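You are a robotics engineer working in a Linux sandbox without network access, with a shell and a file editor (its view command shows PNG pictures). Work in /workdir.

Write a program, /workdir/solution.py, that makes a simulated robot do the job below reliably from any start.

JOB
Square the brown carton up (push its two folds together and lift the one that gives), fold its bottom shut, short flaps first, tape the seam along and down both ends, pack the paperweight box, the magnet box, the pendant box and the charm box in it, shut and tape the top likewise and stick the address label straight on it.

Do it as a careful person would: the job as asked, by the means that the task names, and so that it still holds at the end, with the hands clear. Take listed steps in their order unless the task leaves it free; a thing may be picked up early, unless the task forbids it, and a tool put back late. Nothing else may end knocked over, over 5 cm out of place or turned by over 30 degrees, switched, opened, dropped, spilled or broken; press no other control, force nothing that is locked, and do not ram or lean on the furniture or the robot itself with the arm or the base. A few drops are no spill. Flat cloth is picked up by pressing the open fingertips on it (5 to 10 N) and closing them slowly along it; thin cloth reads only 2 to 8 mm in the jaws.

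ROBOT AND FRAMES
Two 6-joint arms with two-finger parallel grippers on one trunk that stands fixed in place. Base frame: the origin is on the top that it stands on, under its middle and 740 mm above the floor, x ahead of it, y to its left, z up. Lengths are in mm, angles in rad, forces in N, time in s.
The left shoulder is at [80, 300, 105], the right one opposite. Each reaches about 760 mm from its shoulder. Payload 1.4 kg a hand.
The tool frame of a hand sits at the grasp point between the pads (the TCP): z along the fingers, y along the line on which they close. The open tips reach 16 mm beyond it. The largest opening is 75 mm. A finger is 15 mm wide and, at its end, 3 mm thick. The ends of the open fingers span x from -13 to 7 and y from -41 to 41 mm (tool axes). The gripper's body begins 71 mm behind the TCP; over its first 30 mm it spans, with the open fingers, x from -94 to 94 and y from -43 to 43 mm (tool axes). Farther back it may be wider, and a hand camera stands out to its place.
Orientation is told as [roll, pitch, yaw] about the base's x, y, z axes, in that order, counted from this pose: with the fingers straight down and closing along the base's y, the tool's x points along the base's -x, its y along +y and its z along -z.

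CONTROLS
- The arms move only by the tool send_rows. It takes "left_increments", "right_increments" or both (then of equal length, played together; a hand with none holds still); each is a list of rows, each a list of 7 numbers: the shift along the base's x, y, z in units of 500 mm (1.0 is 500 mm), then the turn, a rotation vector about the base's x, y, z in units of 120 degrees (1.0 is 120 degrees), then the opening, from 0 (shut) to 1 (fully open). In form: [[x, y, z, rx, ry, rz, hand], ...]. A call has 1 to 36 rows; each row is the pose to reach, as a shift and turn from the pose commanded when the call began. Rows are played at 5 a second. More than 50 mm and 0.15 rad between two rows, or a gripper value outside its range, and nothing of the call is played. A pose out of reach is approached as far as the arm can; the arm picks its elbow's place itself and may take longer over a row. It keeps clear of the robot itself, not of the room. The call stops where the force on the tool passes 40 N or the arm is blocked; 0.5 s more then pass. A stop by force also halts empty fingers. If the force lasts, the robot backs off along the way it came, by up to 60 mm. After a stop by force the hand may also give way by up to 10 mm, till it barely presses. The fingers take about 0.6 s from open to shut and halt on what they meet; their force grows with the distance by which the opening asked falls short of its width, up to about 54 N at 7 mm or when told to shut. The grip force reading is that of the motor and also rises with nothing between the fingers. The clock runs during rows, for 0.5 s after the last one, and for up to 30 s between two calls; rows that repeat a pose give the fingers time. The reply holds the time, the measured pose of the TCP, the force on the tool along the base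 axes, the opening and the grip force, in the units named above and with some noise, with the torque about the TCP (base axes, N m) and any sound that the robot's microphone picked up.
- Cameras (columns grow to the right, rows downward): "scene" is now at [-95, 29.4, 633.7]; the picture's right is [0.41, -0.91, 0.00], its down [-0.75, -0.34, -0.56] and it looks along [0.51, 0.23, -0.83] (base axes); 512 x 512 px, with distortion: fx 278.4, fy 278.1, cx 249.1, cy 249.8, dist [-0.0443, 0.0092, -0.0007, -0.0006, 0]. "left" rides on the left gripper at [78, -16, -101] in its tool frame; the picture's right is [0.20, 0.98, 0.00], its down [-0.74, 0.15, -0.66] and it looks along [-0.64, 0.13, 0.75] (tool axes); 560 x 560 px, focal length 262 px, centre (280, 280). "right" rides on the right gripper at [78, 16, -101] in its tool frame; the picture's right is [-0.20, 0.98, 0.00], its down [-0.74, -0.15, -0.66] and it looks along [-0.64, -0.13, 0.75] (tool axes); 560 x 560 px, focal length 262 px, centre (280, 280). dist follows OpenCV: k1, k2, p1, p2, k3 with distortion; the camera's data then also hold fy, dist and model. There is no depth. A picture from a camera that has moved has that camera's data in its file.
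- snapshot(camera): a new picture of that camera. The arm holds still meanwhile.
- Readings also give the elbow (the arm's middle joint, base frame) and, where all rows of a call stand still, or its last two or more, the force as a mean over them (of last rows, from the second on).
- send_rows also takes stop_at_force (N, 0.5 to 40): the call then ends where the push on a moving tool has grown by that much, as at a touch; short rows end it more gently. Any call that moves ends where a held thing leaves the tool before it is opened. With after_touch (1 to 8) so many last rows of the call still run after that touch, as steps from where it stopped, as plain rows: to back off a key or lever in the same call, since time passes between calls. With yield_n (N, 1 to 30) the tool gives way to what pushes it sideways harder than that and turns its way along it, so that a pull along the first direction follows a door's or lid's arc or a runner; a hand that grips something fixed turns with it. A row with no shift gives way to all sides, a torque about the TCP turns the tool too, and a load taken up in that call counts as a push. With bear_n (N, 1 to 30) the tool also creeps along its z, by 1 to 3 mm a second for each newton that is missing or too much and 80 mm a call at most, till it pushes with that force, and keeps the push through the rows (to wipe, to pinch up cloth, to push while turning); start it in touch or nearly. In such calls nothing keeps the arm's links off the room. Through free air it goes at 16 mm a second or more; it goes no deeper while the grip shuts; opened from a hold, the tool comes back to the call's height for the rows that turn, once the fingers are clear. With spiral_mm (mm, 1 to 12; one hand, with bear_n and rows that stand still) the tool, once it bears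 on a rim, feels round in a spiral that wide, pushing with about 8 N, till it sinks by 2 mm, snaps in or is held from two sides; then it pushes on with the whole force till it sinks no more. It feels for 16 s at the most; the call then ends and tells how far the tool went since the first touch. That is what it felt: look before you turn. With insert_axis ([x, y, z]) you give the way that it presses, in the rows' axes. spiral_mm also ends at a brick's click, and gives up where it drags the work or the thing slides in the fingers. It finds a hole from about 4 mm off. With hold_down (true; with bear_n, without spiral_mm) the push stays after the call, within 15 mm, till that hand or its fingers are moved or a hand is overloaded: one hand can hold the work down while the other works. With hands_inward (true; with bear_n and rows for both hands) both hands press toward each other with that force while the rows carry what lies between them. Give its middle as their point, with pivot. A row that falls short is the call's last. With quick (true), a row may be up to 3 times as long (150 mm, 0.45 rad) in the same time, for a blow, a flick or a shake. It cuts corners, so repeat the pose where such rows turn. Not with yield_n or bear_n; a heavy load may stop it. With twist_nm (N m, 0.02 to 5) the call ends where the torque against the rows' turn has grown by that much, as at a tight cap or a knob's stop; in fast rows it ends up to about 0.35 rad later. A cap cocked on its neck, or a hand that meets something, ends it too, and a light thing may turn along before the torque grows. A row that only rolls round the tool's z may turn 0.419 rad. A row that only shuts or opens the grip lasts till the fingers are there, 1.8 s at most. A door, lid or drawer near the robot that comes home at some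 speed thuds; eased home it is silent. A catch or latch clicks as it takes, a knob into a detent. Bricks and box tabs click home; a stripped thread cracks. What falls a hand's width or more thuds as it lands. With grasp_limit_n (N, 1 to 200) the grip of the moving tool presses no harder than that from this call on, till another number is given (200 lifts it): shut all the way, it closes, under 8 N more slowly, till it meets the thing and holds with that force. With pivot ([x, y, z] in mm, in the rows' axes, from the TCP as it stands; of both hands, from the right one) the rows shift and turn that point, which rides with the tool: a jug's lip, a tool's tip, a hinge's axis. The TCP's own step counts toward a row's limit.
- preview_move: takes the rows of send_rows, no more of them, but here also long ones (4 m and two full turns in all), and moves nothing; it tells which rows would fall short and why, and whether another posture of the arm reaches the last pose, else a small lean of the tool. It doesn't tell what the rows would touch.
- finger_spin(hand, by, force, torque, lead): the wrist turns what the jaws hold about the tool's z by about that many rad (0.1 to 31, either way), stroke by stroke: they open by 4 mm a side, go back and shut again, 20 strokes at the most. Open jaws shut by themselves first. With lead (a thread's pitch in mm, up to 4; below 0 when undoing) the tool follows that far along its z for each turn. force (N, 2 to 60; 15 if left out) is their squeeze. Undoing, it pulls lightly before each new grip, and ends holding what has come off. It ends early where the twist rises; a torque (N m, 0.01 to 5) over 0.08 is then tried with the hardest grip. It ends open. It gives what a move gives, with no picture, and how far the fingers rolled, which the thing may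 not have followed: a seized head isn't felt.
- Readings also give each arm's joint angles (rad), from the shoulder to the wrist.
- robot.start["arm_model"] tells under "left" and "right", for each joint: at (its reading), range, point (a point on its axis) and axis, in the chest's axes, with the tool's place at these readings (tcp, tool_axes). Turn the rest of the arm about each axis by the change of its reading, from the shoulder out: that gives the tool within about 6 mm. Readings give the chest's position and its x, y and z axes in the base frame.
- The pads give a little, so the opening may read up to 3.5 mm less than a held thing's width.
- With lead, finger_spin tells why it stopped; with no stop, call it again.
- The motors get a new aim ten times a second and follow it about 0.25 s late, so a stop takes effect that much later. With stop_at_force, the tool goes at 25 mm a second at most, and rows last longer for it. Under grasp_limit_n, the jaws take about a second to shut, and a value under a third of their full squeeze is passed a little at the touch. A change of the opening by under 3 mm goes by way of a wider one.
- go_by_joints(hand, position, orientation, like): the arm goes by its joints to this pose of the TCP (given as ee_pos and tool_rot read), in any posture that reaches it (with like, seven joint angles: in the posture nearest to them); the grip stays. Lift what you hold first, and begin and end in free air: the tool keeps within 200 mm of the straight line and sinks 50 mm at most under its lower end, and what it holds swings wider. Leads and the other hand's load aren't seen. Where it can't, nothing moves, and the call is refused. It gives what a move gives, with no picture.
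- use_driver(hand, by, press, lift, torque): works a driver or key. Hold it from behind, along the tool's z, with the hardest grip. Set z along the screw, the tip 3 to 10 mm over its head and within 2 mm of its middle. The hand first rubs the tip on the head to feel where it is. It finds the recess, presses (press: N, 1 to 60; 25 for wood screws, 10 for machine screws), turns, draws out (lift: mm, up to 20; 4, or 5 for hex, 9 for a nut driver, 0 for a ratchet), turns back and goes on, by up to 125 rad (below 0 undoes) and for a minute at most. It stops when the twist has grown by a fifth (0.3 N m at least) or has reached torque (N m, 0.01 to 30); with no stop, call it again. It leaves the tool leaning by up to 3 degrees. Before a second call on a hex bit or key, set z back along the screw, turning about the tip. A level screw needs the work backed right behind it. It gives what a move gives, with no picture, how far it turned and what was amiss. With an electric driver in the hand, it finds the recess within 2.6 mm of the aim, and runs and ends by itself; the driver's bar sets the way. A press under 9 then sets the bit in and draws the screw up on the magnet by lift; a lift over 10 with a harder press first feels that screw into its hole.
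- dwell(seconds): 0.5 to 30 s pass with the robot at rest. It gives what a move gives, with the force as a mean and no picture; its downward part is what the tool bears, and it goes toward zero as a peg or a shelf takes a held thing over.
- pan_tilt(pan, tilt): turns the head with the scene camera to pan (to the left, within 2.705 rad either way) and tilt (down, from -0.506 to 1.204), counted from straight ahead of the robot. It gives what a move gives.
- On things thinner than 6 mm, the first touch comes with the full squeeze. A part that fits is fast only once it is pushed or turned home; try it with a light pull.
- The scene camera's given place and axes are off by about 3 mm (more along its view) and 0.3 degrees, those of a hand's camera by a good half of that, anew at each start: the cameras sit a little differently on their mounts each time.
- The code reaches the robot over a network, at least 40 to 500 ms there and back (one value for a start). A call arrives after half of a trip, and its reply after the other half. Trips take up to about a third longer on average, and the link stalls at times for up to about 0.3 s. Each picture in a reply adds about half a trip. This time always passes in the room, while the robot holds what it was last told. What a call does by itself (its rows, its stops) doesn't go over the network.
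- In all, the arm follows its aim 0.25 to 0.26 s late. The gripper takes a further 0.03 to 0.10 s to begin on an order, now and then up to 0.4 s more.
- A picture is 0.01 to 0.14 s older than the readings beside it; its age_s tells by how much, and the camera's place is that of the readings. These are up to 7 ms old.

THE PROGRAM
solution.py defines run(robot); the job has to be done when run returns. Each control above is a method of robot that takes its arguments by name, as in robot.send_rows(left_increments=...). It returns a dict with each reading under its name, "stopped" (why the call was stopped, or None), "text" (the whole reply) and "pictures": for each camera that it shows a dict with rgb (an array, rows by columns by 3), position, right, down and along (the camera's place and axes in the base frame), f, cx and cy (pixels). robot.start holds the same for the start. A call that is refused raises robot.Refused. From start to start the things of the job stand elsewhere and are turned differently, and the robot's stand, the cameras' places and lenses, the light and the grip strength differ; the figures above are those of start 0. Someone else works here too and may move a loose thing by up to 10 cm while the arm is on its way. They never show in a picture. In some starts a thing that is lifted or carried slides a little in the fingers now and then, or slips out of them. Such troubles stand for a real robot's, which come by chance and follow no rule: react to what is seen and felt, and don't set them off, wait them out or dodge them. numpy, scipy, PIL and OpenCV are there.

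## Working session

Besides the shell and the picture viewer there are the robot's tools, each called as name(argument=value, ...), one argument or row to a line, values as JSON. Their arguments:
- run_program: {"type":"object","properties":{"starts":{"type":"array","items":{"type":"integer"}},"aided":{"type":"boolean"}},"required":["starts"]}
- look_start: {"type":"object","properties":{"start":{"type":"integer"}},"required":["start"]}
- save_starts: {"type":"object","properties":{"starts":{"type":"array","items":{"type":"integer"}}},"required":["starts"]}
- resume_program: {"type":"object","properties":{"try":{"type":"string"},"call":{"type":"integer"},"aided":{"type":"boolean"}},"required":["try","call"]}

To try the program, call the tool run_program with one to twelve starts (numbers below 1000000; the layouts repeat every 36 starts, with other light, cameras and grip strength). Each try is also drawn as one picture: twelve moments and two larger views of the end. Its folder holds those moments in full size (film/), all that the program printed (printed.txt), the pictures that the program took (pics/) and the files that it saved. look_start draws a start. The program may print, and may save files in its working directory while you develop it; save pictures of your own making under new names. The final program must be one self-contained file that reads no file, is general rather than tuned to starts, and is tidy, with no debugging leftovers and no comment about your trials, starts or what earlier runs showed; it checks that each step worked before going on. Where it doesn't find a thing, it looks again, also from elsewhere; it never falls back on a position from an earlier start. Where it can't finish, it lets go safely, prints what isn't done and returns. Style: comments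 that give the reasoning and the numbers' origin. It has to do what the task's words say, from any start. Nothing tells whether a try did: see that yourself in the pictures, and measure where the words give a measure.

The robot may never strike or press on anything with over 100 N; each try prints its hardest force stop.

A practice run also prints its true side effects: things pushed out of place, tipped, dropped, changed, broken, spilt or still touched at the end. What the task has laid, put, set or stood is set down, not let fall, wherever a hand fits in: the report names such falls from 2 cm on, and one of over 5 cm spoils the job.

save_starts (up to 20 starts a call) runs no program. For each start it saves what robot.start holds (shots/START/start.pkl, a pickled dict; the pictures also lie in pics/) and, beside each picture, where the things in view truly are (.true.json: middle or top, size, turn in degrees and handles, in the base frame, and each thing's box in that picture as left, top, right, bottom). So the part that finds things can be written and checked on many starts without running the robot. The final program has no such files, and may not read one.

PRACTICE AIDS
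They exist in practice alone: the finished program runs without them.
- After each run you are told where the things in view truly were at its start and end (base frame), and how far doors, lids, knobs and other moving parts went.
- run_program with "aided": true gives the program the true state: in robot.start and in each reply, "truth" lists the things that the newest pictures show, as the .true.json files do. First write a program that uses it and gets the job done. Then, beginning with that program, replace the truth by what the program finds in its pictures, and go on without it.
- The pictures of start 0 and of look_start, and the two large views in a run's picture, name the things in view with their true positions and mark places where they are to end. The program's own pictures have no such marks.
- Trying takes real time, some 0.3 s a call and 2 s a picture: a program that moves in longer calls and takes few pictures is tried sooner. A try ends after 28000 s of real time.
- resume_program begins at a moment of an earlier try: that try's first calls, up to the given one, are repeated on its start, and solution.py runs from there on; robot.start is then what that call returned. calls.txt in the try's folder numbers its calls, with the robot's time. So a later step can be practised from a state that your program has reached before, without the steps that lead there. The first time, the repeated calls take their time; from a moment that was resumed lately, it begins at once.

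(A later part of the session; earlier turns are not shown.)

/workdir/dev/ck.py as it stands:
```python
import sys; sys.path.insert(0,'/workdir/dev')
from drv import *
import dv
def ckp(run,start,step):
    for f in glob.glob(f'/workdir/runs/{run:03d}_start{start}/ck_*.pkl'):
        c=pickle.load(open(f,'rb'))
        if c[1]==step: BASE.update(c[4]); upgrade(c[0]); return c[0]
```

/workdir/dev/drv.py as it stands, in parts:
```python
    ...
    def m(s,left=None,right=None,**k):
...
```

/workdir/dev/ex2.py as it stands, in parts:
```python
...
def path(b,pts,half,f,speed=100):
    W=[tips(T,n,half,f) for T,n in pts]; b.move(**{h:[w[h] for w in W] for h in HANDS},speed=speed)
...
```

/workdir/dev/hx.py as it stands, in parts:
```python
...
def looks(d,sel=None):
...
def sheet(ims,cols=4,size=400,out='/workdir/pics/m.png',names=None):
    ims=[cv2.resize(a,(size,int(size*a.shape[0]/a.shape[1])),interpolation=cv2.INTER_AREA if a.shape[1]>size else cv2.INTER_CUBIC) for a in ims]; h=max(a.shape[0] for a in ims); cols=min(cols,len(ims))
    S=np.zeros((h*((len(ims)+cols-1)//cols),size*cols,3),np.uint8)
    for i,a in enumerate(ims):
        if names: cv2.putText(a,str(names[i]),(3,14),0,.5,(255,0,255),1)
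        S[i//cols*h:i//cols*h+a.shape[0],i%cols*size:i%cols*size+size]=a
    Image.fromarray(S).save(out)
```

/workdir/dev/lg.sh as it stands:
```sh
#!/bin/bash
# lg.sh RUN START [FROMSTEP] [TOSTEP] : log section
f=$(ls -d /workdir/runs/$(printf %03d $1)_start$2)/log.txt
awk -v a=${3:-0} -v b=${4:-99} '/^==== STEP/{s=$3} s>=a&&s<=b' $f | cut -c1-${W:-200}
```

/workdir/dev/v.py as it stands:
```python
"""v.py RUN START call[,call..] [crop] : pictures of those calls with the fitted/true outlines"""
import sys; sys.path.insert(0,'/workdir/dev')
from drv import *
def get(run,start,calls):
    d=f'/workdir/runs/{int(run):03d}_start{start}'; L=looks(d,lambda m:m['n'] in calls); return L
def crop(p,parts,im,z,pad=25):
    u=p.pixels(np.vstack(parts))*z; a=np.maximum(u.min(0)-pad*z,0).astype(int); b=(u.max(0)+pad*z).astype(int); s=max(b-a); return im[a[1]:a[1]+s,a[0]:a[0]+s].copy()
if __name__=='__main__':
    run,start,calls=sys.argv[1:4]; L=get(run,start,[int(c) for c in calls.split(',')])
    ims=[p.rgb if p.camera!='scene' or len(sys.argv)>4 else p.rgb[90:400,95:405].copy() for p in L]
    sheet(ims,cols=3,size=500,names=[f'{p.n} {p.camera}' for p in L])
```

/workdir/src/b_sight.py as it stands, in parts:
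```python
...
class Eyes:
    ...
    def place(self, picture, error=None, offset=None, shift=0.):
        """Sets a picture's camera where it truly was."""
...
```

resume_program(
  try="092_start3",
  call=541,
  aided=true,
)

```text
start 3: the program ran to its end; ended at 961 s after 72 calls; force stops 0; side effects: order gun is still touched; picture: runs/094_start3/film.png
truly, at the start (base frame, mm): paperweight box middle [311.0, -450.0, 28.0], turned -171.0 degrees; brown carton inside top [233.0, -157.0, 74.0], turned -169.0 degrees; magnet box middle [212.0, -461.0, 28.0], turned -179.0 degrees; pendant box middle [322.0, -550.0, 28.0], turned -176.0 degrees; charm box middle [223.0, -561.0, 28.0], turned -168.0 degrees; address label middle [239.0, 286.0, 75.0], turned 65.0 degrees; goods board middle [267.0, -506.0, 4.0], turned -174.0 degrees; label feeder middle [216.0, 297.0, 38.0], turned 65.0 degrees; red tape gun middle [227.0, 92.0, 29.0], turned -177.0 degrees; brown carton back top flap middle [119.0, -311.0, 11.0], turned to 0.0 degrees (shut 90.0, open 0.0); brown carton front top flap middle [257.0, -285.0, 2.0], turned to 0.0 degrees (shut 90.0, open 0.0); brown carton left top flap middle [286.0, -276.0, 8.0], turned to 0.0 degrees (shut 90.0, open 0.0); brown carton back wall middle [104.0, -226.0, 11.0], turned to 178.0 degrees (shut 90.0, open 0.0); brown carton left bottom flap middle [256.0, -114.0, 8.0], turned to 0.0 degrees (shut 90.0, open 0.0)
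truly, at the end (base frame, mm): brown carton middle [285.0, 50.0, 52.0], turned -171.0 degrees; brown carton inside top [296.0, -20.0, 97.0], turned -171.0 degrees; pendant box middle [346.0, -50.0, 27.0], turned -83.0 degrees; charm box middle [289.0, -63.0, 26.0], turned 12.0 degrees; address label middle [239.0, 286.0, 75.0], turned 65.0 degrees; red tape gun middle [122.0, -42.0, 349.0], turned -144.0 degrees; goods board middle [267.0, -506.0, 4.0], turned -174.0 degrees; brown carton right bottom flap middle [228.0, -33.0, 99.0], turned to 90.9 degrees (shut 90.0, open 0.0); brown carton front bottom flap middle [289.0, 25.0, 128.0], turned to 46.4 degrees (shut 90.0, open 0.0); brown carton back bottom flap middle [298.0, -68.0, 129.0], turned to 44.1 degrees (shut 90.0, open 0.0); brown carton right wall middle [193.0, -38.0, 52.0], turned to 87.4 degrees (shut 90.0, open 0.0); brown carton left bottom flap middle [359.0, -9.0, 100.0], turned to 88.5 degrees (shut 90.0, open 0.0)
truly, parts that move: brown carton back top flap turns from 90 (shut) to 0 (open) degrees: 0 at the start, 0 to 0 on the way, 0 at the end; brown carton front top flap turns from 90 (shut) to 0 (open) degrees: 0 at the start, 0 to 0 on the way, 0 at the end; brown carton left top flap turns from 90 (shut) to 0 (open) degrees: 0 at the start, 0 to 89.7 on the way, 89.7 at the end; brown carton back wall turns from 90 (shut) to 0 (open) degrees: 178 at the start, 92.6 to 178 on the way, 92.6 at the end; brown carton left bottom flap turns from 90 (shut) to 0 (open) degrees: 0 at the start, 0 to 88.5 on the way, 88.5 at the end; brown carton front bottom flap turns from 90 (shut) to 0 (open) degrees: 46.4 at the start, 46.4 to 46.4 on the way, 46.4 at the end; brown carton back bottom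 flap turns from 90 (shut) to 0 (open) degrees: 44.1 at the start, 44.1 to 44.1 on the way, 44.1 at the end; brown carton right bottom flap turns from 90 (shut) to 0 (open) degrees: 90.9 at the start, 90.9 to 90.9 on the way, 90.9 at the end
```

```bash
cd /workdir && grep -v "^  >>\|clear\|^5[45][0-9] " runs/094_start3/log.txt | cut -c1-200
```

```text
resumed /workdir/runs/092_start3/ck_834.6.pkl 0.5766114533138653
back 12 0 ok err [ -1.   7. -17.] 18 rot 3.9 q [ 0.1  0.4  0.9  2.7 -1.   1.1] F [-0.1  0.1 -4.3]
lift 8 0 ok err [  8. -12. -41.] 43 rot 8.6 q [0.8 1.8 0.6 6.4 0.6 0.8] F [-0.5 -0.2 -5.2]
   STOP left from [-68. -35. 111.  -5.  15. -15.] to [-68. -35. 111.  -5.  15. -15.] 3 rows; now [-67. -33. 112.   7.  16. -14.] read [ 67. -34.   0. 112.   3.  74.  17.] F [-0.1  0.2 -2.1] T [0.01, -
hold 1 2 STOP in row 3 (left hand): 
back 12 0 ok err [ -4.   7. -23.] 24 rot 4.9 q [-0.6  0.4  1.7  2.7 -1.2  1.7] F [ 0.1 -0.9 -6. ]
   STOP left from [-49. -31. 109.  43.  12. -23.] to [-68. -35. 111.  -5.  15. -15.] 11 rows; now [-68. -33. 113.   6.  15. -14.] read [ 68. -34.   0. 112.   3.  74.  17.] F [ 0.7  0.4 -2.6] T [0.04, 
lift 8 3 STOP in row 11 (left hand):
   STOP left from [-68. -34. 111.   0.  15. -14.] to [-68. -35. 111.  -5.  15. -15.] 3 rows; now [-68. -33. 113.   6.  15. -13.] read [ 68. -34.   0. 113.   2.  74.  16.] F [-0.1  0.3 -2.3] T [0.0, -0
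hold 1 2 STOP in row 3 (left hand): 
back 12 0 ok err [ -4.   9. -23.] 25 rot 4.9 q [-0.   0.1  1.8  2.9 -0.5  2. ] F [-0.6 -0.1 -5.8]
   STOP left from [-49. -31. 109.  43.  12. -23.] to [-68. -35. 111.  -5.  15. -15.] 14 rows; now [-68. -34. 113.   7.  15. -14.] read [ 68. -34.   0. 112.   3.  75.  17.] F [ 0.3  1.3 -2.5] T [-0.02,
lift 14 0 STOP in row 14 (left hand):
   STOP left from [-68. -35. 111.   1.  15. -14.] to [-68. -35. 111.  -5.  15. -15.] 3 rows; now [-68. -33. 114.   6.  15. -12.] read [ 68. -34.   0. 113.   3.  75.  16.] F [ 0.3  0.4 -2.8] T [-0.03, 
hold 1 2 STOP in row 3 (left hand): 
back 12 0 ok err [ -3.   7. -24.] 25 rot 4.9 q [-0.5  0.4  2.   2.4 -1.2  1.7] F [-1.1  0.2 -7.6]
   STOP left from [-49. -31. 109.  43.  12. -23.] to [-68. -35. 111.  -5.  15. -15.] 25 rows; now [-67. -33. 113.   7.  15. -14.] read [ 68. -34.   0. 112.   3.  74.  17.] F [ 0.8 -0.1 -2.5] T [0.03, 
lift 25 0 STOP in row 25 (left hand):
   STOP left from [-67. -34. 111.   1.  15. -14.] to [-68. -35. 111.  -5.  15. -15.] 3 rows; now [-67. -33. 113.   6.  15. -13.] read [ 68. -34.   0. 113.   3.  74.  16.] F [ 0.   1.  -2.6] T [0.04, -
hold 1 2 STOP in row 3 (left hand): 
back 12 0 ok err [ -2.   7. -21.] 22 rot 4.8 q [ 0.   0.8  1.2  2.7 -0.6  1.8] F [-1.1  0.6 -6.8]
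   STOP left from [-49. -31. 109.  43.  12. -23.] to [-68. -35. 111.  -5.  15. -15.] 28 rows; now [-67. -33. 113.   7.  16. -14.] read [ 67. -34.   0. 112.   3.  74.  17.] F [ 0.1  0.3 -2.8] T [0.03, 
lift 25 3 STOP in row 28 (left hand):
   STOP left from [-67. -34. 111.   1.  15. -14.] to [-68. -35. 111.  -5.  15. -15.] 3 rows; now [-68. -33. 113.   7.  15. -13.] read [ 69. -34.   0. 113.   3.  75.  16.] F [ 0.7  0.5 -3.1] T [0.01, -
hold 1 2 STOP in row 3 (left hand): 
higher 12 0 ok err [  7. -31. -43.] 53 rot 9.3 q [-0.2  1.2  2.1  6.1  1.7  1.1] F [ 0.5 -0.9 -6.5]
lower 8 0 ok err [  3. -12. -41.] 43 rot 7.7 q [0.  1.  2.  4.8 0.8 0.6] F [ 0.8  1.1 -7.4]
hold 1 2 ok err [  3. -11. -41.] 43 rot 7.7 q [0.  1.  2.  4.8 0.8 0.8] F [ 0.8 -0.9 -5.5]
higher 12 0 ok err [  7. -27. -39.] 48 rot 8.8 q [0.  0.9 1.7 6.2 1.6 0.8] F [-1.1  1.6 -6.7]
lower 14 0 ok err [  3. -11. -40.] 41 rot 7.5 q [0.2 1.1 1.8 4.7 1.1 0.4] F [ 0.3 -0.3 -2.9]
hold 1 2 ok err [  4. -11. -39.] 41 rot 7.5 q [0.3 1.  1.8 4.8 0.9 0.4] F [ 0.1 -1.  -2.9]
below 12 0 ok err [  1.  -5. -39.] 39 rot 7.7 q [0.2 0.6 1.1 6.1 1.  0.5] F [-0.3  2.  -3.3]
arm lift 4 0 ok err [  7. -13. -43.] 46 rot 7.7 q [0.5 1.3 2.3 4.2 0.8 0.9] F [-1.2 -2.  -4.7]
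hold 1 2 ok err [  7. -13. -43.] 45 rot 7.6 q [0.5 1.3 2.3 4.3 0.8 0.9] F [-0.5 -0.8 -5.3]
   STOP left from [-68. -35. 111.  -5.  15. -15.] to [-68. -25. 121. -25.  15. -15.] 12 rows; now [-68. -24. 123. -13.  16. -14.] read [ 68. -25.   0. 122. -17.  74.  17.] F [ 0.6  0.3 -2.3] T [-0.01,
below 12 0 STOP in row 12 (left hand):
arm lift 8 0 ok err [  6. -15. -46.] 48 rot 8.1 q [0.2 1.6 2.3 4.4 0.7 1.3] F [-0.4 -0.8 -5.1]
hold 1 2 ok err [  6. -15. -46.] 48 rot 8.1 q [0.1 1.6 2.3 4.5 0.5 1.3] F [-0.7 -1.3 -5.2]
   STOP left from [-68. -35. 111.  -5.  15. -15.] to [-68. -25. 121. -25.  15. -15.] 12 rows; now [-67. -23. 122. -13.  17. -14.] read [ 68. -24.   0. 122. -17.  73.  17.] F [ 0.5 -0.5 -2.3] T [-0.06,
below 12 0 STOP in row 12 (left hand):
   STOP left from [-67. -25. 121. -19.  16. -14.] to [-68. -35. 111.  -5.  15. -15.] 14 rows; now [-68. -33. 114.   5.  16. -13.] read [ 68. -34.   0. 114.   1.  74.  17.] F [ 0.6  0.3 -1.6] T [0.0, -
arm lift 14 0 STOP in row 14 (left hand):
   STOP left from [-68. -34. 113.  -1.  16. -14.] to [-68. -35. 111.  -5.  15. -15.] 3 rows; now [-68. -34. 115.   6.  16. -13.] read [ 68. -35.   0. 114.   2.  74.  16.] F [ 0.1 -0.4 -2. ] T [0.01, -
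hold 1 2 STOP in row 3 (left hand): 
```

```bash
cd /workdir; grep "SEE.*carton" runs/092_start3/log.txt | sed -n '14,40p' | cut -c1-200; sed -n 76,141p runs/092_start3/log.txt | cut -c1-190
```

```text
384 SEE inspect_tape:205 carton [297. -39.] [17. 90. 90. 90.  3.] ov 0.97 | true [295. -41. 122.] a=-163 ez=[ -0.  -0. 100.] th=87 bt=90 ft=90 lt=91
391 SEE turn_upright:268 carton [297. -39.] [17. 89. 89. 90.  2.] ov 0.97 | true [295. -41. 122.] a=-163 ez=[  0.   0. 100.] th=87 bt=90 ft=90 lt=91 rt=90
405 SEE turn_upright:276 carton [306. -30.] [ 1.  0. -1.  3. -3.] ov 0.98 | true [306. -32.  52.] a=1 ez=[   0.   -0. -100.] th=87 bt=90
416 SEE swing:307 carton [298. -25.] [69. -0.  1.  0. -3.] ov 0.99 | true [298. -27.  52.] a=69 ez=[  -0.   -0. -100.] th=87 bt=90 rt=90
418 SEE pack_one:256 carton [298. -25.] [69. -1.  1.  0. -3.] ov 0.99 | true [298. -27.  52.] a=69 ez=[  -0.   -0. -100.] th=87 bt=90 rt=90
438 SEE pack_one:256 carton [305. -21.] [73. -3.  1. -1. -2.] ov 0.99 | true [305. -23.  52.] a=73 ez=[  -0.   -0. -100.] th=87 ft=90
458 SEE pack_one:256 carton [305. -22.] [73. -3.  2. -1. -3.] ov 0.99 | true [305. -23.  52.] a=73 ez=[  -0.   -0. -100.] th=87 ft=90 rt=90
478 SEE pack_one:256 carton [309. -18.] [74. -3.  1. -1. -2.] ov 0.99 | true [309. -20.  52.] a=74 ez=[  -0.   -0. -100.] th=87 bt=90 ft=90 rt=90
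500 SEE pack:280 carton [309. -18.] [74. -3.  1. -1. -3.] ov 0.99 | true [309. -20.  52.] a=74 ez=[  -0.   -0. -100.] th=87 rt=90
514 SEE fold_short_flaps:350 carton [310. -15.] [73. -2.  1. 85. -2.] ov 0.99 | true [310. -17.  52.] a=73 ez=[  -0.   -0. -100.] th=87 bt=90 ft=90 lb=68 rb=91 rt=90
526 SEE swing:307 carton [294. -30.] [16. -2. -1. 85. -2.] ov 0.87 | true [295. -33.  52.] a=16 ez=[  -0.   -0. -100.] th=87 ft=90 lb=68 rb=91 rt=90
540 SEE fold_long_flaps:390 carton [294. -19.] [10. 43. 41. 87. -3.] ov 0.97 | true [293. -21.  52.] a=9 ez=[   0.   -0. -100.] th=87 bb=44 bt=90 fb=46 ft=90 lb=88 lt=90 rb=91 rt=90
560 SEE hold_shut:110 carton [293. -18.] [10. 90. 90. 90. -3.] ov 0.97 | true [293. -20.  52.] a=10 ez=[   0.   -0. -100.] th=87 bb=90 fb=90 rb=91
591 SEE  carton [299. -16.] [10. 89. 90. 90. -3.] ov 0.94 | true [296. -18.  52.] a=10 ez=[   0.    0. -100.] th=87 bb=53 fb=53 lb=89 rb=91
609 SEE hold_shut:110 carton [296. -16.] [11. 90. 90. 90. -2.] ov 0.97 | true [296. -18.  52.] a=10 ez=[   0.    0. -100.] th=87 bb=90 fb=90 rb=91
639 SEE  carton [301. -13.] [11. 89. 89. 90. -3.] ov 0.94 | true [299. -16.  52.] a=11 ez=[   0.   -0. -100.] th=87 bb=53 fb=53 lb=89 rb=91
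657 SEE hold_shut:110 carton [299. -14.] [11. 90. 90. 90. -3.] ov 0.97 | true [299. -16.  52.] a=11 ez=[   0.    0. -100.] th=87 bb=90 fb=90 rb=91
687 SEE  carton [304. -11.] [12. 89. 89. 90. -3.] ov 0.94 | true [302. -14.  52.] a=12 ez=[   0.    0. -100.] th=87 bb=53 fb=53 lb=89 rb=91
705 SEE hold_shut:110 carton [302. -11.] [12. 90. 90. 90. -2.] ov 0.97 | true [302. -14.  52.] a=11 ez=[   0.    0. -100.] th=87 bb=90 fb=90 rb=91
737 SEE  carton [352.  17.] [-39.  91.  92.  90.  -1.] ov 0.96 | true [350.  16.  52.] a=-39 ez=[   0.   -0. -100.] th=87 bb=52 fb=42 lb=88 rb=91
755 SEE hold_shut:110 carton [351.  18.] [-39.  90.  90.  90.  -2.] ov 0.98 | true [350.  16.  53.] a=-39 ez=[   1.   -0. -100.] th=87 bb=90 fb=90 rb=91
149 SEE lay_flat_carton:75 carton [304. -79.] [91.] ov 0.97 | true [303. -84.   6.] a=-89 ez=[-100.   -2.    0.] th=2 
CHECKPOINT before step 3 squaring the carton up call 150 t 195.2 cpu 23
==== STEP 3 squaring the carton up
151 198s open_carton:109 L [299 104 62] off[-2 0 -1] 1d F[3 0 0] g6
152 200s open_carton:109 R [313 -263  62] off[6 -0 0] 1d F[0 1 0] g0
153 201s open_carton:110 L [301 104 26] off[0 -0 3] 1d F[0 0 3] g6 R [307 -263  26] off[1 0 4] 1d F[2 -0 1] g0
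154 202s open_carton:110 L [301 105 25] off[1 1 2] 1d F[0 -0 0] g6 R [308 -263  26] off[1 0 4] 1d F[1 -1 1] g0
155 CONFIRM carton [304. -81.] [91.] ov 0.97 was [304. -79.] [91.]
156 203s open_carton:112 L [298 106  2] off[-2 2 -1] 1d F[-1 1 4] g6 R [306 -264  3] off[-0 -1 1] 1d F[-1 -0 2] g0
157 205s open_carton:118 L [298 107  3] off[-0 0 0] 1d F[0 -2 2] g6 R [305 -229  4] off[-0 -1 0] 0d F[2 -0 1] g0
158 206s open_carton:120 R [305 -229  4] off[-0 -0 0] 1d F[0 2 4] g0
159 207s open_carton:135 L [295 90 17] off[-3 -17 15] 6d F[-0 1 -1] g6 R [291 -216  5] off[-14 13  2] 5d F[-1 -1 2] g0
160 208s open_carton:137 L [293 85 44] off[-4 -22 17] 7d F[-2 -0 -2] g6 R [283 -208  7] off[-23 21  3] 7d F[-1 0 0] g0
161 210s open_carton:140 L [290 66 91] off[-8 -22 14] 8d F[-0 0 -1] g6 R [280 -195  24] off[-25 35 20] 12d F[0 -1 -2] g0
162 211s open_carton:142 L [296 23 140] off[-4 -2 -7] 1d F[-1 1 -2] g6 R [302 -156  21] off[-3 15 17] 6d F[1 -1 -0] g0
FAILED square_up:168 open_carton:143 check:26 Trouble: the fold has slipped away
While squaring the carton up: the fold has slipped away.
163 213s  L [297 23 140] off[1 1 0] 0d F[-1 -0 -1] g6
164 214s  R [303 -157  21] off[0 -1 -0] 0d F[0 1 0] g0
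165 215s  R [289 -182  51] off[-5 -1 -6] 1d F[-0 2 -2] g0
166 218s  L [328 418 229] off[-2 -2 -1] 1d F[-0 -2 -2] g6
167 220s  R [333 -418 231] off[3 2 1] 1d F[-2 1 -4] g0
168 SEE  label [240. 289.] [-25.] ov 0.85 | true [239.0, 286.0, 75.0] 65.0 tilt 0
170 SEE  paperweight box [ 313. -450.] 19.0 ov 0.63 | true [311.0, -450.0, 28.0] -171.0 tilt 0
171 SEE  magnet box [ 212. -459.] -5.0 ov 0.91 | true [212.0, -461.0, 28.0] -179.0 tilt 0
172 SEE  pendant box [ 321. -547.] 4.0 ov 0.93 | true [322.0, -550.0, 28.0] -176.0 tilt 0
174 223s find:103 L [328 418 230] off[-2 -2 -0] 1d F[1 -0 -2] g6
175 224s find:103 R [333 -418 231] off[3 2 1] 1d F[-1 1 -2] g0
180 SEE  charm box [ 215. -560.] -6.0 ov 0.61 | true [223.0, -561.0, 28.0] -168.0 tilt 0
182 SEE  board [ 265. -505.] [6.] ov 0.84 | true [267.0, -506.0, 4.0] -174.0 tilt 0
184 SEE  carton [299. -72.] [89.] ov 0.97 | true [299. -74.  -4.] a=-91 ez=[-100.    2.   -0.] th=2 
186 SEE  gun [295. 473.] [199.] ov 0.89 | true [299.0, 468.0, 29.0] -160.0 tilt 0
==== STEP 3 squaring the carton up
187 236s open_carton:109 L [305 113 66] off[1 1 3] 1d F[-2 -1 1] g6
188 238s open_carton:109 R [295 -258  64] off[0 -3 2] 1d F[1 -1 1] g0
189 239s open_carton:110 L [306 112 27] off[2 0 4] 1d F[-1 1 2] g6 R [296 -257  25] off[1 -2 3] 1d F[0 -0 1] g0
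190 240s open_carton:110 L [304 112 26] off[3 1 3] 1d F[0 -0 1] g6 R [294 -255  24] off[-0 -2 2] 1d F[1 -0 1] g0
192 CONFIRM carton [299. -72.] [89.] ov 0.97 was [299. -72.] [89.]
193 243s open_carton:112 L [301 114  2] off[-1 2 -1] 1d F[-1 2 5] g6 R [293 -255  2] off[-0 -2 -0] 1d F[1 -1 2] g0
194 245s open_carton:118 L [302 116  2] off[1 2 -0] 1d F[-0 0 4] g6 R [291 -231  -0] off[-3 -12 -2] 3d F[1 -6 0] g0
195 246s open_carton:120 R [291 -233  -2] off[0 -1 -2] 1d F[1 -1 5] g0
196 247s open_carton:135 L [301 113  4] off[-0 -2 2] 0d F[1 5 -0] g6 R [288 -231  -3] off[-3 2 -1] 1d F[2 -8 6] g0
197 248s open_carton:137 L [297 114 25] off[-5 -2 -3] 1d F[-2 8 -1] g6 R [286 -228  -2] off[-5 4 -0] 1d F[1 -8 4] g0
198 249s open_carton:137 L [297 111 28] off[-5 -4 1] 2d F[0 11 -1] g5 R [285 -227  -2] off[-6 5 0] 2d F[2 -12  1] g0
199 250s open_carton:140 L [299 88 81] off[-2 -9 4] 3d F[-1 9 0] g6 R [286 -227  -1] off[-5 6 1] 2d F[1 -11 -2] g0
200 252s open_carton:142 L [295 38 139] off[-4 1 -7] 2d F[-2 3 -1] g6 R [291 -163  7] off[0 8 10] 4d F[1 -2 -2] g0
201 253s set_creases:159 L [295 16 127] off[-2 6 -7] 1d F[-3 3 1] g30
202 255s set_creases:161 R [288 -296 106] off[-0 5 -2] 1d F[-3 3 -2] g0
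203 258s set_creases:162 L [293 -66 94] off[-2 0 1] 1d F[-2 4 1] g30
204 262s set_creases:163 L [284 76 198] off[1 -2 -7] 1d F[-1 -1 -1] g30
205 SEE square_up:170 carton [295. -92.] [89. 79.] ov 0.96 | true [293. -79.  73.] a=-91 ez=[-100.    1.    0.] th=80 
CHECKPOINT before step 4 standing it bottom up call 206 t 263.0 cpu 25
==== STEP 4 standing it bottom up
tumble [(87, 'left', 135, -90, 14, -75), (105, 'right', 195, -90, -14, -30), (105, 'left', 135, -90, 20, -75), (114, 'left', 210, -90, 14, -30)]
207 267s tumble:233 L [306 125 136] off[-2 0 -2] 1d F[-5 -1 -2] g30
208 269s tumble:233 L [315 64 105] off[1 2 0] 1d F[-4 0 -1] g50
209 270s tumble:233 R [311 -208  89] off[2 -3 -1] 1d F[3 -3 0] g0
210 271s tumble:234 L [314 51 105] off[-0 3 0] 1d F[-2 1 -0] g50 R [309 -193  92] off[-0 -1 1] 1d F[2 -2 -1] g0
211 272s tumble:234 L [314 47 104] off[-0 3 -0] 1d F[-1 1 -0] g50 R [310 -191  91] off[1 -1 2] 1d F[2 -2 2] g0
212 CONFIRM carton [295. -91.] [89. 79.] ov 0.97 was [295. -92.] [89. 79.]
213 273s tumble:236 L [315 37 105] off[1 3 1] 1d F[-2 3 0] g50 R [309 -178  94] off[-0 -1 3] 1d F[2 -5 2] g0
214 274s tumble:238 L [315 32 106] off[2 -4 2] 2d F[-4 7 -1] g50 R [308 -177  96] off[-2 3 5] 1d F[-1 -5 1] g0
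215 281s tumble:241 L [267 25 170] off[-7 -7 8] 3d F[-0 3 3] g50 R [277 -170 173] off[-10 11 11] 5d F[2 -2 2] g0
216 283s tumble:243 L [268 24 148] off[-7 -8 14] 4d F[-1 1 1] g50 R [273 -165 145] off[-15 16 12] 6d F[0 -3 1] g0
217 284s tumble:244 L [273 61 150] off[-0 -0 1] 0d F[2 -2 -0] g50 R [289 -211 145] off[-0 -0 -3] 1d F[-0 2 -2] g0
FAILED stand_on_top_flaps:258 tumble:245 check:26 Trouble: the carton has slipped from the hands
```

```bash
cd /workdir && sed -n 143,205p runs/092_start3/log.txt | grep -v "SEE  [a-z]* box\|SEE  label\|SEE  board\|SEE  gun" | cut -c1-190; for s in 16 28 110 148 190 235 284 293 367; do grep "square_up:170" runs/092_start$s/log.txt | cut -c1-140; grep "tumble:24[13]" runs/092_start$s/log.txt | head -2 | cut -c1-140; done
```

```text
218 286s  L [273 61 149] off[-0 -0 -0] 0d F[1 -0 0] g50
219 287s  R [289 -211 145] off[-0 -0 -0] 0d F[0 1 -0] g0
220 288s  L [268 96 160] off[-0 0 -6] 1d F[-0 -2 -1] g50
221 290s  L [264 131 175] off[-0 1 -6] 1d F[-1 -2 -2] g50
222 291s  R [273 -235 174] off[0 -1 -4] 1d F[0 2 -2] g0
223 295s  L [331 419 229] off[1 -1 -1] 1d F[-0 1 1] g50
224 297s  R [331 -421 227] off[1 -1 -3] 1d F[-2 1 -4] g0
231 301s find:103 L [331 419 229] off[1 -1 -1] 1d F[-1 0 -1] g50
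232 302s find:103 R [331 -421 228] off[1 -1 -2] 1d F[-2 2 -2] g0
241 SEE  carton [328. -91.] [74. 90.] ov 0.91 | true [277. -79. 122.] a=-106 ez=[   0.   -0. -100.] th=90 
==== STEP 4 standing it bottom up
tumble [(77, 'left', 180, -90, 14, -50), (78, 'left', 180, -90, 14, -30), (81, 'left', 195, -90, 14, -30), (81, 'left', 195, -90, 14, -50)]
244 317s tumble:233 L [384 33 107] off[5 0 2] 1d F[0 0 1] g50
245 320s tumble:233 R [310 -223  92] off[2 -1 3] 1d F[1 -1 1] g0
246 320s tumble:234 L [377 21 105] off[1 1 1] 1d F[0 1 2] g50 R [313 -207  92] off[1 1 1] 0d F[1 -2 2] g0
247 321s tumble:234 L [376 19 105] off[2 1 1] 1d F[0 0 1] g50 R [313 -209  92] off[2 1 2] 0d F[1 -0 1] g0
249 CONFIRM carton [329. -90.] [74. 91.] ov 0.91 was [328. -91.] [74. 90.]
250 324s tumble:236 L [371  6 105] off[-1 0 2] 1d F[0 3 1] g50 R [315 -193  95] off[-1 2 4] 1d F[1 -4 2] g0
251 325s tumble:238 L [370  5 106] off[-2 -1 2] 1d F[4 10 0] g50 R [316 -192  97] off[-1 2 5] 2d F[-2 -10 -1] g0
252 332s tumble:241 L [277 46 169] off[2 -7 8] 2d F[-1 -2 2] g50 R [273 -131 184] off[-14 21 23] 9d F[2 1 2] g0
253 336s tumble:243 L [276 30 161] off[2 -27 28] 11d F[-0 0 -2] g50 R [272 -132 156] off[-15 20 23] 8d F[0 -1 1] g0
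254 338s tumble:244 L [271 89 142] off[-2 -1 -6] 1d F[-0 -2 -1] g50 R [288 -186 145] off[-1 -0 -3] 1d F[-1 1 -1] g0
FAILED stand_on_top_flaps:258 tumble:245 check:26 Trouble: the carton has slipped from the hands
While standing it bottom up: the carton has slipped from the hands.
255 339s  L [270 88 142] off[-1 -1 -0] 0d F[-0 1 1] g50
256 341s  R [288 -185 145] off[-0 0 -0] 0d F[-1 0 -1] g0
257 342s  R [279 -213 177] off[-1 -0 -1] 1d F[-1 3 -2] g0
258 346s  L [331 418 226] off[1 -2 -4] 1d F[-1 -1 -2] g50
259 348s  R [327 -418 222] off[-3 2 -8] 2d F[-2 0 -3] g0
266 352s find:103 L [331 418 227] off[1 -2 -3] 1d F[-0 -0 -2] g50
267 352s find:103 R [327 -418 223] off[-3 2 -7] 2d F[0 0 -1] g0
276 SEE  carton [319. -24.] [ 78. 110.] ov 0.98 | true [312. -51.  69.] a=-101 ez=[ 98. -19.   0.] th=68 
==== STEP 4 standing it bottom up
tumble [(86, 'left', 210, -90, 14, -30), (88, 'left', 195, -90, 14, -30), (88, 'left', 195, -90, 14, -50), (90, 'left', 210, -90, 14, -50)]
279 367s tumble:233 L [358 70 108] off[3 1 3] 1d F[2 1 0] g50
280 370s tumble:233 R [302 -194  89] off[2 -4 -1] 1d F[1 -2 0] g0
281 370s tumble:234 L [353 56 108] off[1 0 4] 1d F[0 0 2] g50 R [305 -179  92] off[1 -2 2] 0d F[3 -3 1] g0
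282 371s tumble:234 L [352 56 104] off[1 1 4] 1d F[0 1 1] g50 R [303 -176  91] off[0 -2 2] 0d F[3 -2 1] g0
284 CONFIRM carton [319. -24.] [ 78. 110.] ov 0.98 was [319. -24.] [ 78. 110.]
285 374s tumble:236 L [348 44 105] off[-0 2 2] 0d F[-0 2 1] g50 R [309 -164  93] off[2 -2 1] 0d F[2 -4 0] g0
286 375s tumble:238 L [346 43 106] off[-4 -1 3] 1d F[3 11 2] g50 R [308 -162  95] off[2 3 4] 1d F[-2 -10  1] g0
287 382s tumble:241 L [287 80 159] off[12 2 -3] 4d F[-2 9 -4] g50 R [273 -123 174] off[-14 12 13] 6d F[1 -13  0] g0
288 383s tumble:243 L [292 78 140] off[17 -0 6] 5d F[3 11 3] g50 R [269 -124 146] off[-18 11 12] 6d F[-0 -10  2] g0
289 385s tumble:244 L [270 108 147] off[-3 0 -2] 1d F[-5 -3 -3] g50 R [286 -166 146] off[-3 -0 -2] 1d F[-1 2 -1] g0
290 389s stand_on_top_flaps:262 L [330 416 225] off[-0 -4 -5] 2d F[0 -1 -0] g50
291 391s stand_on_top_flaps:262 R [333 -414 227] off[3 6 -3] 1d F[-0 0 -3] g0
292 SEE stand_on_top_flaps:263 carton [314. -25.] [78. -3.  2. -1. 14.] ov 0.99 | true [313. -27. 122.] a=-101 ez=[  0.  -0. 100.] th=76 
CHECKPOINT before step 5 folding the short bottom flaps call 293 t 392.5 cpu 34
==== STEP 5 folding the short bottom flaps
126 SEE square_up:170 carton [ 289. -138.] [89. 80.] ov 0.97 | true [ 288. -124.   73.] a=-91 ez=[-100.    1.    0.] th=80 
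136 191s tumble:241 L [279 29 178] off[4 -5 16] 4d F[1 4 -1] g50 R [283 -175 165] off[-5 6 4] 2d F[1 -6 0] g0
137 192s tumble:243 L [278 27 153] off[4 -8 20] 5d F[0 8 -1] g50 R [282 -177 135] off[-5 4 2] 1d F[1 -8 -1] g0
197 SEE square_up:170 carton [290.   5.] [90. 81.] ov 0.97 | true [290.  16.  73.] a=-90 ez=[-100.    1.    0.] th=79 
207 268s tumble:241 L [279 30 163] off[4 -2 2] 2d F[-1 6 0] g50 R [282 -176 165] off[-6 6 4] 2d F[2 -8 1] g0
208 270s tumble:243 L [281 30 138] off[6 -2 4] 2d F[-1 6 0] g50 R [281 -176 139] off[-7 6 6] 2d F[-0 -5 0] g0
138 SEE square_up:170 carton [289.  16.] [89. 83.] ov 0.98 | true [288.  25.  73.] a=-91 ez=[-100.    2.    0.] th=81 
147 254s tumble:241 L [279 30 165] off[5 -2 3] 2d F[-2 7 -2] g50 R [287 -179 162] off[-0 1 0] 1d F[3 -8 1] g0
148 256s tumble:243 L [282 29 141] off[7 -3 7] 2d F[0 8 2] g50 R [283 -179 132] off[-5 1 -1] 1d F[0 -8 -1] g0
134 SEE square_up:170 carton [288.  38.] [90. 82.] ov 0.98 | true [286.  49.  73.] a=-91 ez=[-100.    2.   -0.] th=79 
143 198s tumble:241 L [270 77 157] off[-5 -1 -4] 1d F[-5 4 -2] g50 R [280 -128 170] off[-7 8 8] 3d F[2 -8 1] g0
144 199s tumble:243 L [276 75 137] off[2 -2 4] 2d F[0 6 0] g50 R [279 -129 140] off[-8 7 6] 3d F[1 -7 1] g0
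150 SEE square_up:170 carton [ 314. -135.] [89. 80.] ov 0.97 | true [ 310. -121.   73.] a=-90 ez=[-100.    0.   -0.] th=80 
160 215s tumble:241 L [279 34 178] off[4 -4 17] 4d F[3 7 -1] g50 R [282 -169 164] off[-5 7 3] 3d F[3 -6 -0] g0
161 216s tumble:243 L [280 32 154] off[5 -8 20] 5d F[1 9 -2] g50 R [281 -171 136] off[-6 5 2] 2d F[-0 -6 -0] g0
136 SEE square_up:170 carton [285. -50.] [90. 79.] ov 0.97 | true [283. -34.  73.] a=-89 ez=[-100.   -1.    0.] th=79 
145 188s tumble:241 L [281 74 173] off[6 -3 12] 3d F[-0 7 -0] g50 R [283 -133 163] off[-4 3 2] 2d F[3 -8 2] g0
146 190s tumble:243 L [280 75 142] off[5 -2 9] 2d F[-0 7 2] g50 R [281 -133 137] off[-7 3 4] 2d F[-0 -8 1] g0
126 SEE square_up:170 carton [ 296. -112.] [88. 79.] ov 0.96 | true [295. -95.  73.] a=-92 ez=[-100.    3.   -0.] th=80 
136 217s tumble:241 L [280 34 178] off[5 -4 17] 4d F[1 6 -2] g50 R [281 -169 166] off[-6 7 4] 3d F[1 -4 1] g0
137 218s tumble:243 L [279 31 154] off[4 -7 21] 5d F[-0 9 -1] g50 R [280 -171 138] off[-7 5 4] 2d F[-0 -6 1] g0
132 SEE square_up:170 carton [286.  40.] [92. 83.] ov 0.98 | true [283.  50.  73.] a=-89 ez=[-100.   -2.   -0.] th=79 
141 204s tumble:241 L [275 76 159] off[0 -1 -3] 1d F[-2 3 -3] g49 R [283 -130 171] off[-4 6 9] 3d F[-1 -6 0] g0
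142 205s tumble:243 L [277 76 137] off[2 -1 3] 1d F[-0 6 0] g49 R [280 -130 141] off[-7 6 8] 3d F[2 -7 1] g0
135 SEE square_up:170 carton [295.  66.] [92. 82.] ov 0.98 | true [293.  77.  73.] a=-89 ez=[-100.   -2.   -0.] th=79 
145 197s tumble:241 L [270 92 160] off[-5 -2 -2] 0d F[-3 3 -3] g50 R [282 -116 172] off[-6 5 11] 3d F[1 -7 1] g0
146 199s tumble:243 L [274 91 137] off[-0 -3 3] 1d F[1 7 -0] g50 R [280 -116 140] off[-7 4 6] 2d F[-0 -8 1] g0
```

```bash
cd /workdir && sed -n 580,602p runs/092_start3/log.txt | grep -v "SEE  [a-z]* box\|SEE  label\|SEE  board\|SEE  gun" | cut -c1-170; echo; W=190 dev/lg.sh 92 148 9 9 | tail -n +62 | head -50
```

```text
706 1058s roll_tape:135 L [289 508 139] off[0 2 -2] 1d F[2 3 -3] g22
707 1060s roll_tape:135 L [334 486 190] off[1 2 -4] 1d F[2 2 -3] g22
708 1064s roll_tape:135 L [340 87 296] off[4 1 5] 1d F[2 -0 -1] g22
709 1065s roll_tape:135 L [257 11 386] off[5 2 5] 1d F[2 -1 -0] g22
  >> 710 stopped in row 5 (left hand): the arm was blocked; the commanded pose is now the measured one
FAILED tape:221 roll_tape:135 travel:460 move:301 play:338 Trouble: a move ended early (stopped in row 5 (left hand): the arm was blocked; the commanded pose is now the m
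While taping the top: a move ended early (stopped in row 5 (left hand): the arm was blocked; the commanded pose is now the measured one).
713 1070s  L [112 -64 290] off[0 -0 1] 0d F[-0 -1 -3] g22
714 1071s  R [361  5 118] off[1 1 4] 1d F[1 1 3] g52
715 1073s  R [349 -14 146] off[-1 -0 -10] 1d F[-0 1 -2] g52
718 1075s put_gun:64 L [258 36 323] off[-3 -6 -6] 2d F[-2 -1 -8] g22
719 1076s put_gun:64 L [321 127 303] off[2 0 -1] 1d F[0 2 -9] g22
720 1080s put_gun:64 L [315 505 114] off[-2 2 2] 1d F[-4 -4 -6] g22
721 1082s put_gun:65 L [316 507 40] off[-1 4 8] 1d F[1 1 -3] g22
722 1083s put_gun:65 L [316 504 38] off[-1 5 6] 1d F[0 1 -4] g22
723 1084s put_gun:66 L [316 505 18] off[-1 5 8] 1d F[-0 1 -1] g22
724 1085s put_gun:68 L [317 504 17] off[-0 5 5] 1d F[-1 -0 1] g22
725 1087s put_gun:69 L [318 503 17] off[1 3 5] 1d F[-0 -0 1] g60
726 1088s put_gun:71 L [315 502 106] off[-2 -2 -6] 1d F[1 0 -1] g60
729 SEE put_gun:72 gun [287. 476.] [199.] ov 0.96 | true [289.0, 472.0, 29.0] -161.0 tilt 0
730 1092s  L [326 420 229] off[-4 -0 -1] 1d F[3 2 3] g60
731 1095s  R [333 -419 228] off[3 1 -2] 1d F[0 1 -2] g52

327 523s pack_one:260 R [332 -19 227] off[0 -2 2] 18d F[0 1 2] g53
328 525s pack_one:261 R [341 -9 110] off[-5 -3 0] 0d F[-3 -2 -3] g53
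329 528s pack_one:262 R [357  8 40] off[-1 -2 2] 0d F[-3 -3 -0] g53
330 530s pack_one:264 R [357  8 40] off[-1 -3 2] 0d F[-0 -1 -0] g62
331 533s pack_one:267 R [329 -29 204] off[2 2 -1] 14d F[2 2 3] g50
332 SEE pack_one:256 carton [298. -17.] [69. -5.  1. -1.  3.] ov 0.98 | true [298. -16.  52.] a=69 ez=[ -0.   0. 100.] th=87 bb=90 fb=90 lb=90 rb=90
333 534s pick_up:12 R [407 -82 291] off[-3  2 -10] 2d F[-2 -1 -4] g50
334 538s pick_up:12 R [333 -348 137] off[4 -0 3] 1d F[1 1 1] g74
337 SEE pick_up:13 charm box [ 366. -343.] 5.0 ov 0.86 | true [365.0, -343.0, 28.0] -84.0 tilt 0
338 542s pick_up:16 R [351 -348 109] off[-7 -4 -0] 1d F[-4 -0 -1] g74
339 543s pick_up:17 R [358 -349 100] off[0 -6 16] 2d F[1 1 8] g74
340 544s pick_up:17 R [359 -349  98] off[2 -10 14] 3d F[2 -3 6] g74
341 545s pick_up:18 R [366 -351  86] off[9 -12 52] 8d F[-10  4 24] g74
FAILED pack:277 pack_one:257 pick_up:20 check:26 Trouble: a finger has landed on the charm box
While packing the goods: a finger has landed on the charm box.
342 546s  L [329 421 232] off[-0 0 0] 0d F[0 -0 -1] g50
343 548s  R [367 -352  90] off[0 -1 5] 1d F[-2 0 3] g74
344 548s  L [329 421 232] off[-1 1 2] 0d F[1 0 2] g50
345 550s  R [330 -417 230] off[-0 3 0] 1d F[-1 -0 -2] g74
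348 554s find:103 L [329 420 232] off[-1 0 2] 0d F[0 -1 2] g50
349 555s find:103 R [329 -418 230] off[-1 2 0] 1d F[0 0 -2] g74
355 SEE  label [ 103. -359.] [-68.] ov 0.97 | true [258.0, 675.0, 75.0] 90.0 tilt 0
357 SEE  charm box [ 367. -344.] 3.0 ov 0.79 | true [365.0, -343.0, 28.0] -84.0 tilt 0
359 SEE  board [ 315. -293.] [-1.] ov 0.98 | true [316.0, -293.0, 4.0] -90.0 tilt 0
360 SEE  carton [298. -17.] [69. -5.  1. -1.  3.] ov 0.98 | true [298. -17.  53.] a=69 ez=[ -0.   0. 100.] th=87 lb=90 rb=90
362 SEE  gun [189. 531.] [-180.] ov 0.86 | true [189.0, 534.0, 29.0] 180.0 tilt 0
==== STEP 9 packing the goods
363 569s pack:274 L [329 420 231] off[-1 0 1] 0d F[0 0 2] g50
365 SEE pack_one:256 carton [298. -17.] [69. -5.  1. -1.  3.] ov 0.98 | true [298. -17.  53.] a=69 ez=[ -0.   0. 100.] th=87 lb=90 rb=90
366 572s pick_up:12 R [321 -348 135] off[-2 -1 1] 1d F[-4 -0 -2] g74
369 SEE pick_up:13 charm box [ 366. -342.] 5.0 ov 0.86 | true [365.0, -343.0, 28.0] -84.0 tilt 0
370 576s pick_up:16 R [353 -343 112] off[-5 -0 3] 1d F[-2 -0 -2] g74
371 577s pick_up:17 R [359 -346 100] off[1 -3 16] 2d F[1 1 9] g73
372 578s pick_up:17 R [360 -345  99] off[4 -5 15] 3d F[-0 0 8] g74
373 579s pick_up:18 R [366 -349  85] off[10 -10 51] 8d F[-8 4 24] g73
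FAILED pack:277 pack_one:257 pick_up:20 check:26 Trouble: a finger has landed on the charm box
While packing the goods: a finger has landed on the charm box.
374 580s  L [328 421 231] off[-0 0 -0] 0d F[0 -0 -1] g50
375 582s  R [367 -350  91] off[0 -0 5] 1d F[-0 1 3] g74
376 583s  L [329 420 231] off[-1 0 1] 0d F[-1 -1 -1] g50
377 584s  R [332 -420 224] off[2 -0 -6] 1d F[-0 1 -2] g74
378 SEE  label [ 105. -355.] [-67.] ov 0.68 | true None
379 SEE  charm box [ 367. -344.] 2.0 ov 0.79 | true [365.0, -343.0, 28.0] -84.0 tilt 0
381 SEE  board [ 315. -293.] [-1.] ov 0.98 | true [316.0, -293.0, 4.0] -90.0 tilt 0
382 SEE  carton [298. -17.] [69. -5.  1. -1.  3.] ov 0.99 | true [298. -17.  53.] a=69 ez=[ -0.   0. 100.] th=87 lb=90 rb=90
384 SEE  gun [189. 531.] [-180.] ov 0.86 | true [189.0, 534.0, 29.0] 180.0 tilt 0
==== STEP 9 packing the goods
385 590s pack:274 L [329 420 231] off[-1 0 1] 0d F[-0 -0 -0] g50
387 SEE pack_one:256 carton [298. -17.] [69. -5.  1. -1.  3.] ov 0.99 | true [298. -17.  53.] a=69 ez=[ -0.   0. 100.] th=87 lb=90 rb=90
388 594s pick_up:12 R [324 -348 134] off[-0 -2 0] 1d F[0 -1 0] g74
```

```bash
cd /workdir && python dev/v.py 92 148 335,336,337,346,347,350 full; python - <<'E'
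from PIL import Image
print(Image.open('/workdir/pics/m.png').size)
E
grep -n "pick_up:1[78]" runs/092_start28/log.txt | tail -8 | cut -c1-150; grep "SEE pick_up:13 charm" runs/092_start28/log.txt | head -1
```

```text
(1500, 500)
346:429 630s pick_up:17 R [318 -394 105] off[-9 -3 21] 2d F[-5 3 11] g75
347:430 631s pick_up:18 R [321 -398  91] off[-6 -8 57] 6d F[-13  8 33] g74
365:452 652s pick_up:17 R [319 -396 105] off[-3 -3 21] 2d F[-3 1 13] g75
366:453 653s pick_up:17 R [319 -395 105] off[-6 -6 21] 3d F[-4 -0 10] g75
367:454 655s pick_up:18 R [322 -400  91] off[-4 -10 57] 7d F[-11  7 33] g75
402:499 698s pick_up:17 R [318 -395 105] off[-4 -2 21] 2d F[-3 3 14] g75
403:500 699s pick_up:17 R [319 -394 105] off[-8 -4 21] 2d F[-7 3 9] g75
404:501 701s pick_up:18 R [321 -398  92] off[-6 -8 58] 6d F[-11  8 32] g74
402 SEE pick_up:13 charm box [ 331. -393.] 4.0 ov 0.87 | true [329.0, -392.0, 28.0] -84.0 tilt 0
```

View /workdir/pics/m.png

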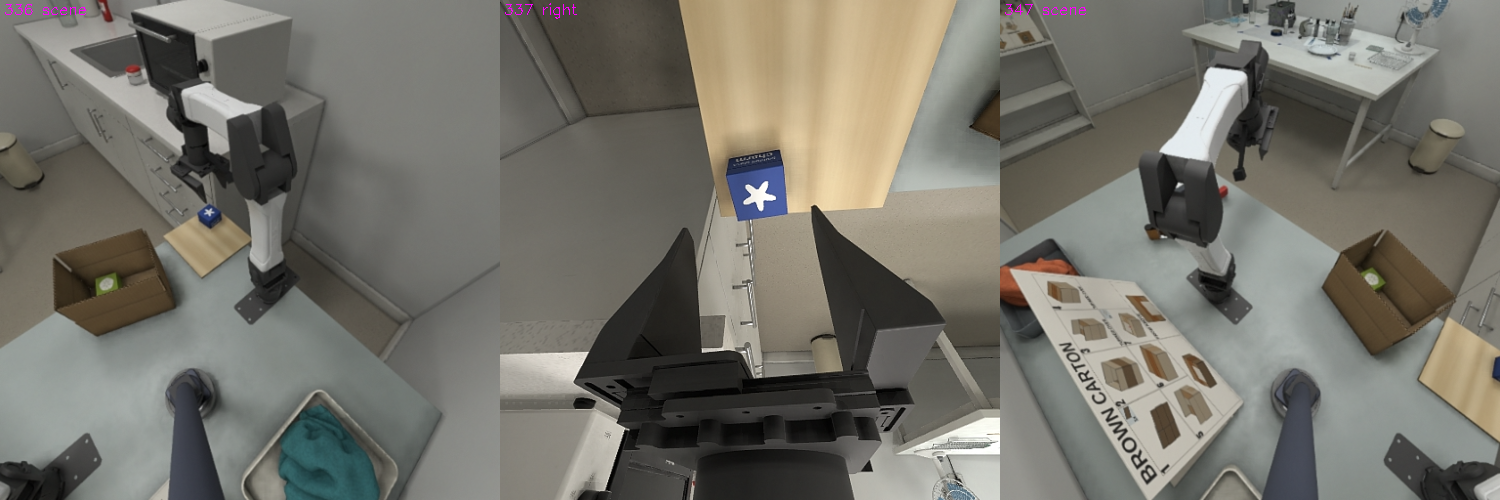

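```bash
cd /workdir && cat > /tmp/a.py <<'E'
import sys; sys.path.insert(0,'/workdir/dev')
from v import *
from ck import ckp
ims=[];names=[]
for st in (148,28,3,16,190,293):
    L=looks(f'/workdir/runs/092_start{st}',lambda m:m['n']<20 and m['camera']=='scene')
    b=ckp(92,st,1); print(st,b.table,[p.n for p in L])
    p=L[3]; b.eyes.place(p); pickle.dump(p,open(f'/tmp/p{st}.pkl','wb'))
    im=cv2.resize(p.rgb,None,fx=2,fy=2,interpolation=cv2.INTER_CUBIC)[:600,:800].copy(); ims.append(im); names.append(st)
sheet(ims,cols=3,size=600,names=names)
E
python /tmp/a.py
```

```text
148 (np.int64(395), np.int64(-365), np.int64(920)) [2, 4, 6, 11, 13, 15]
28 (np.int64(350), np.int64(-415), np.int64(870)) [2, 4, 6, 11, 13, 15]
3 (np.int64(390), np.int64(-760), np.int64(525)) [2, 4, 6, 11, 13, 15]
16 (np.int64(450), np.int64(-935), np.int64(370)) [2, 4, 6, 11, 13, 15]
190 (np.int64(450), np.int64(-930), np.int64(375)) [2, 4, 6, 11, 13, 15]
293 (np.int64(400), np.int64(-370), np.int64(925)) [2, 4, 6, 11, 13, 15]
```

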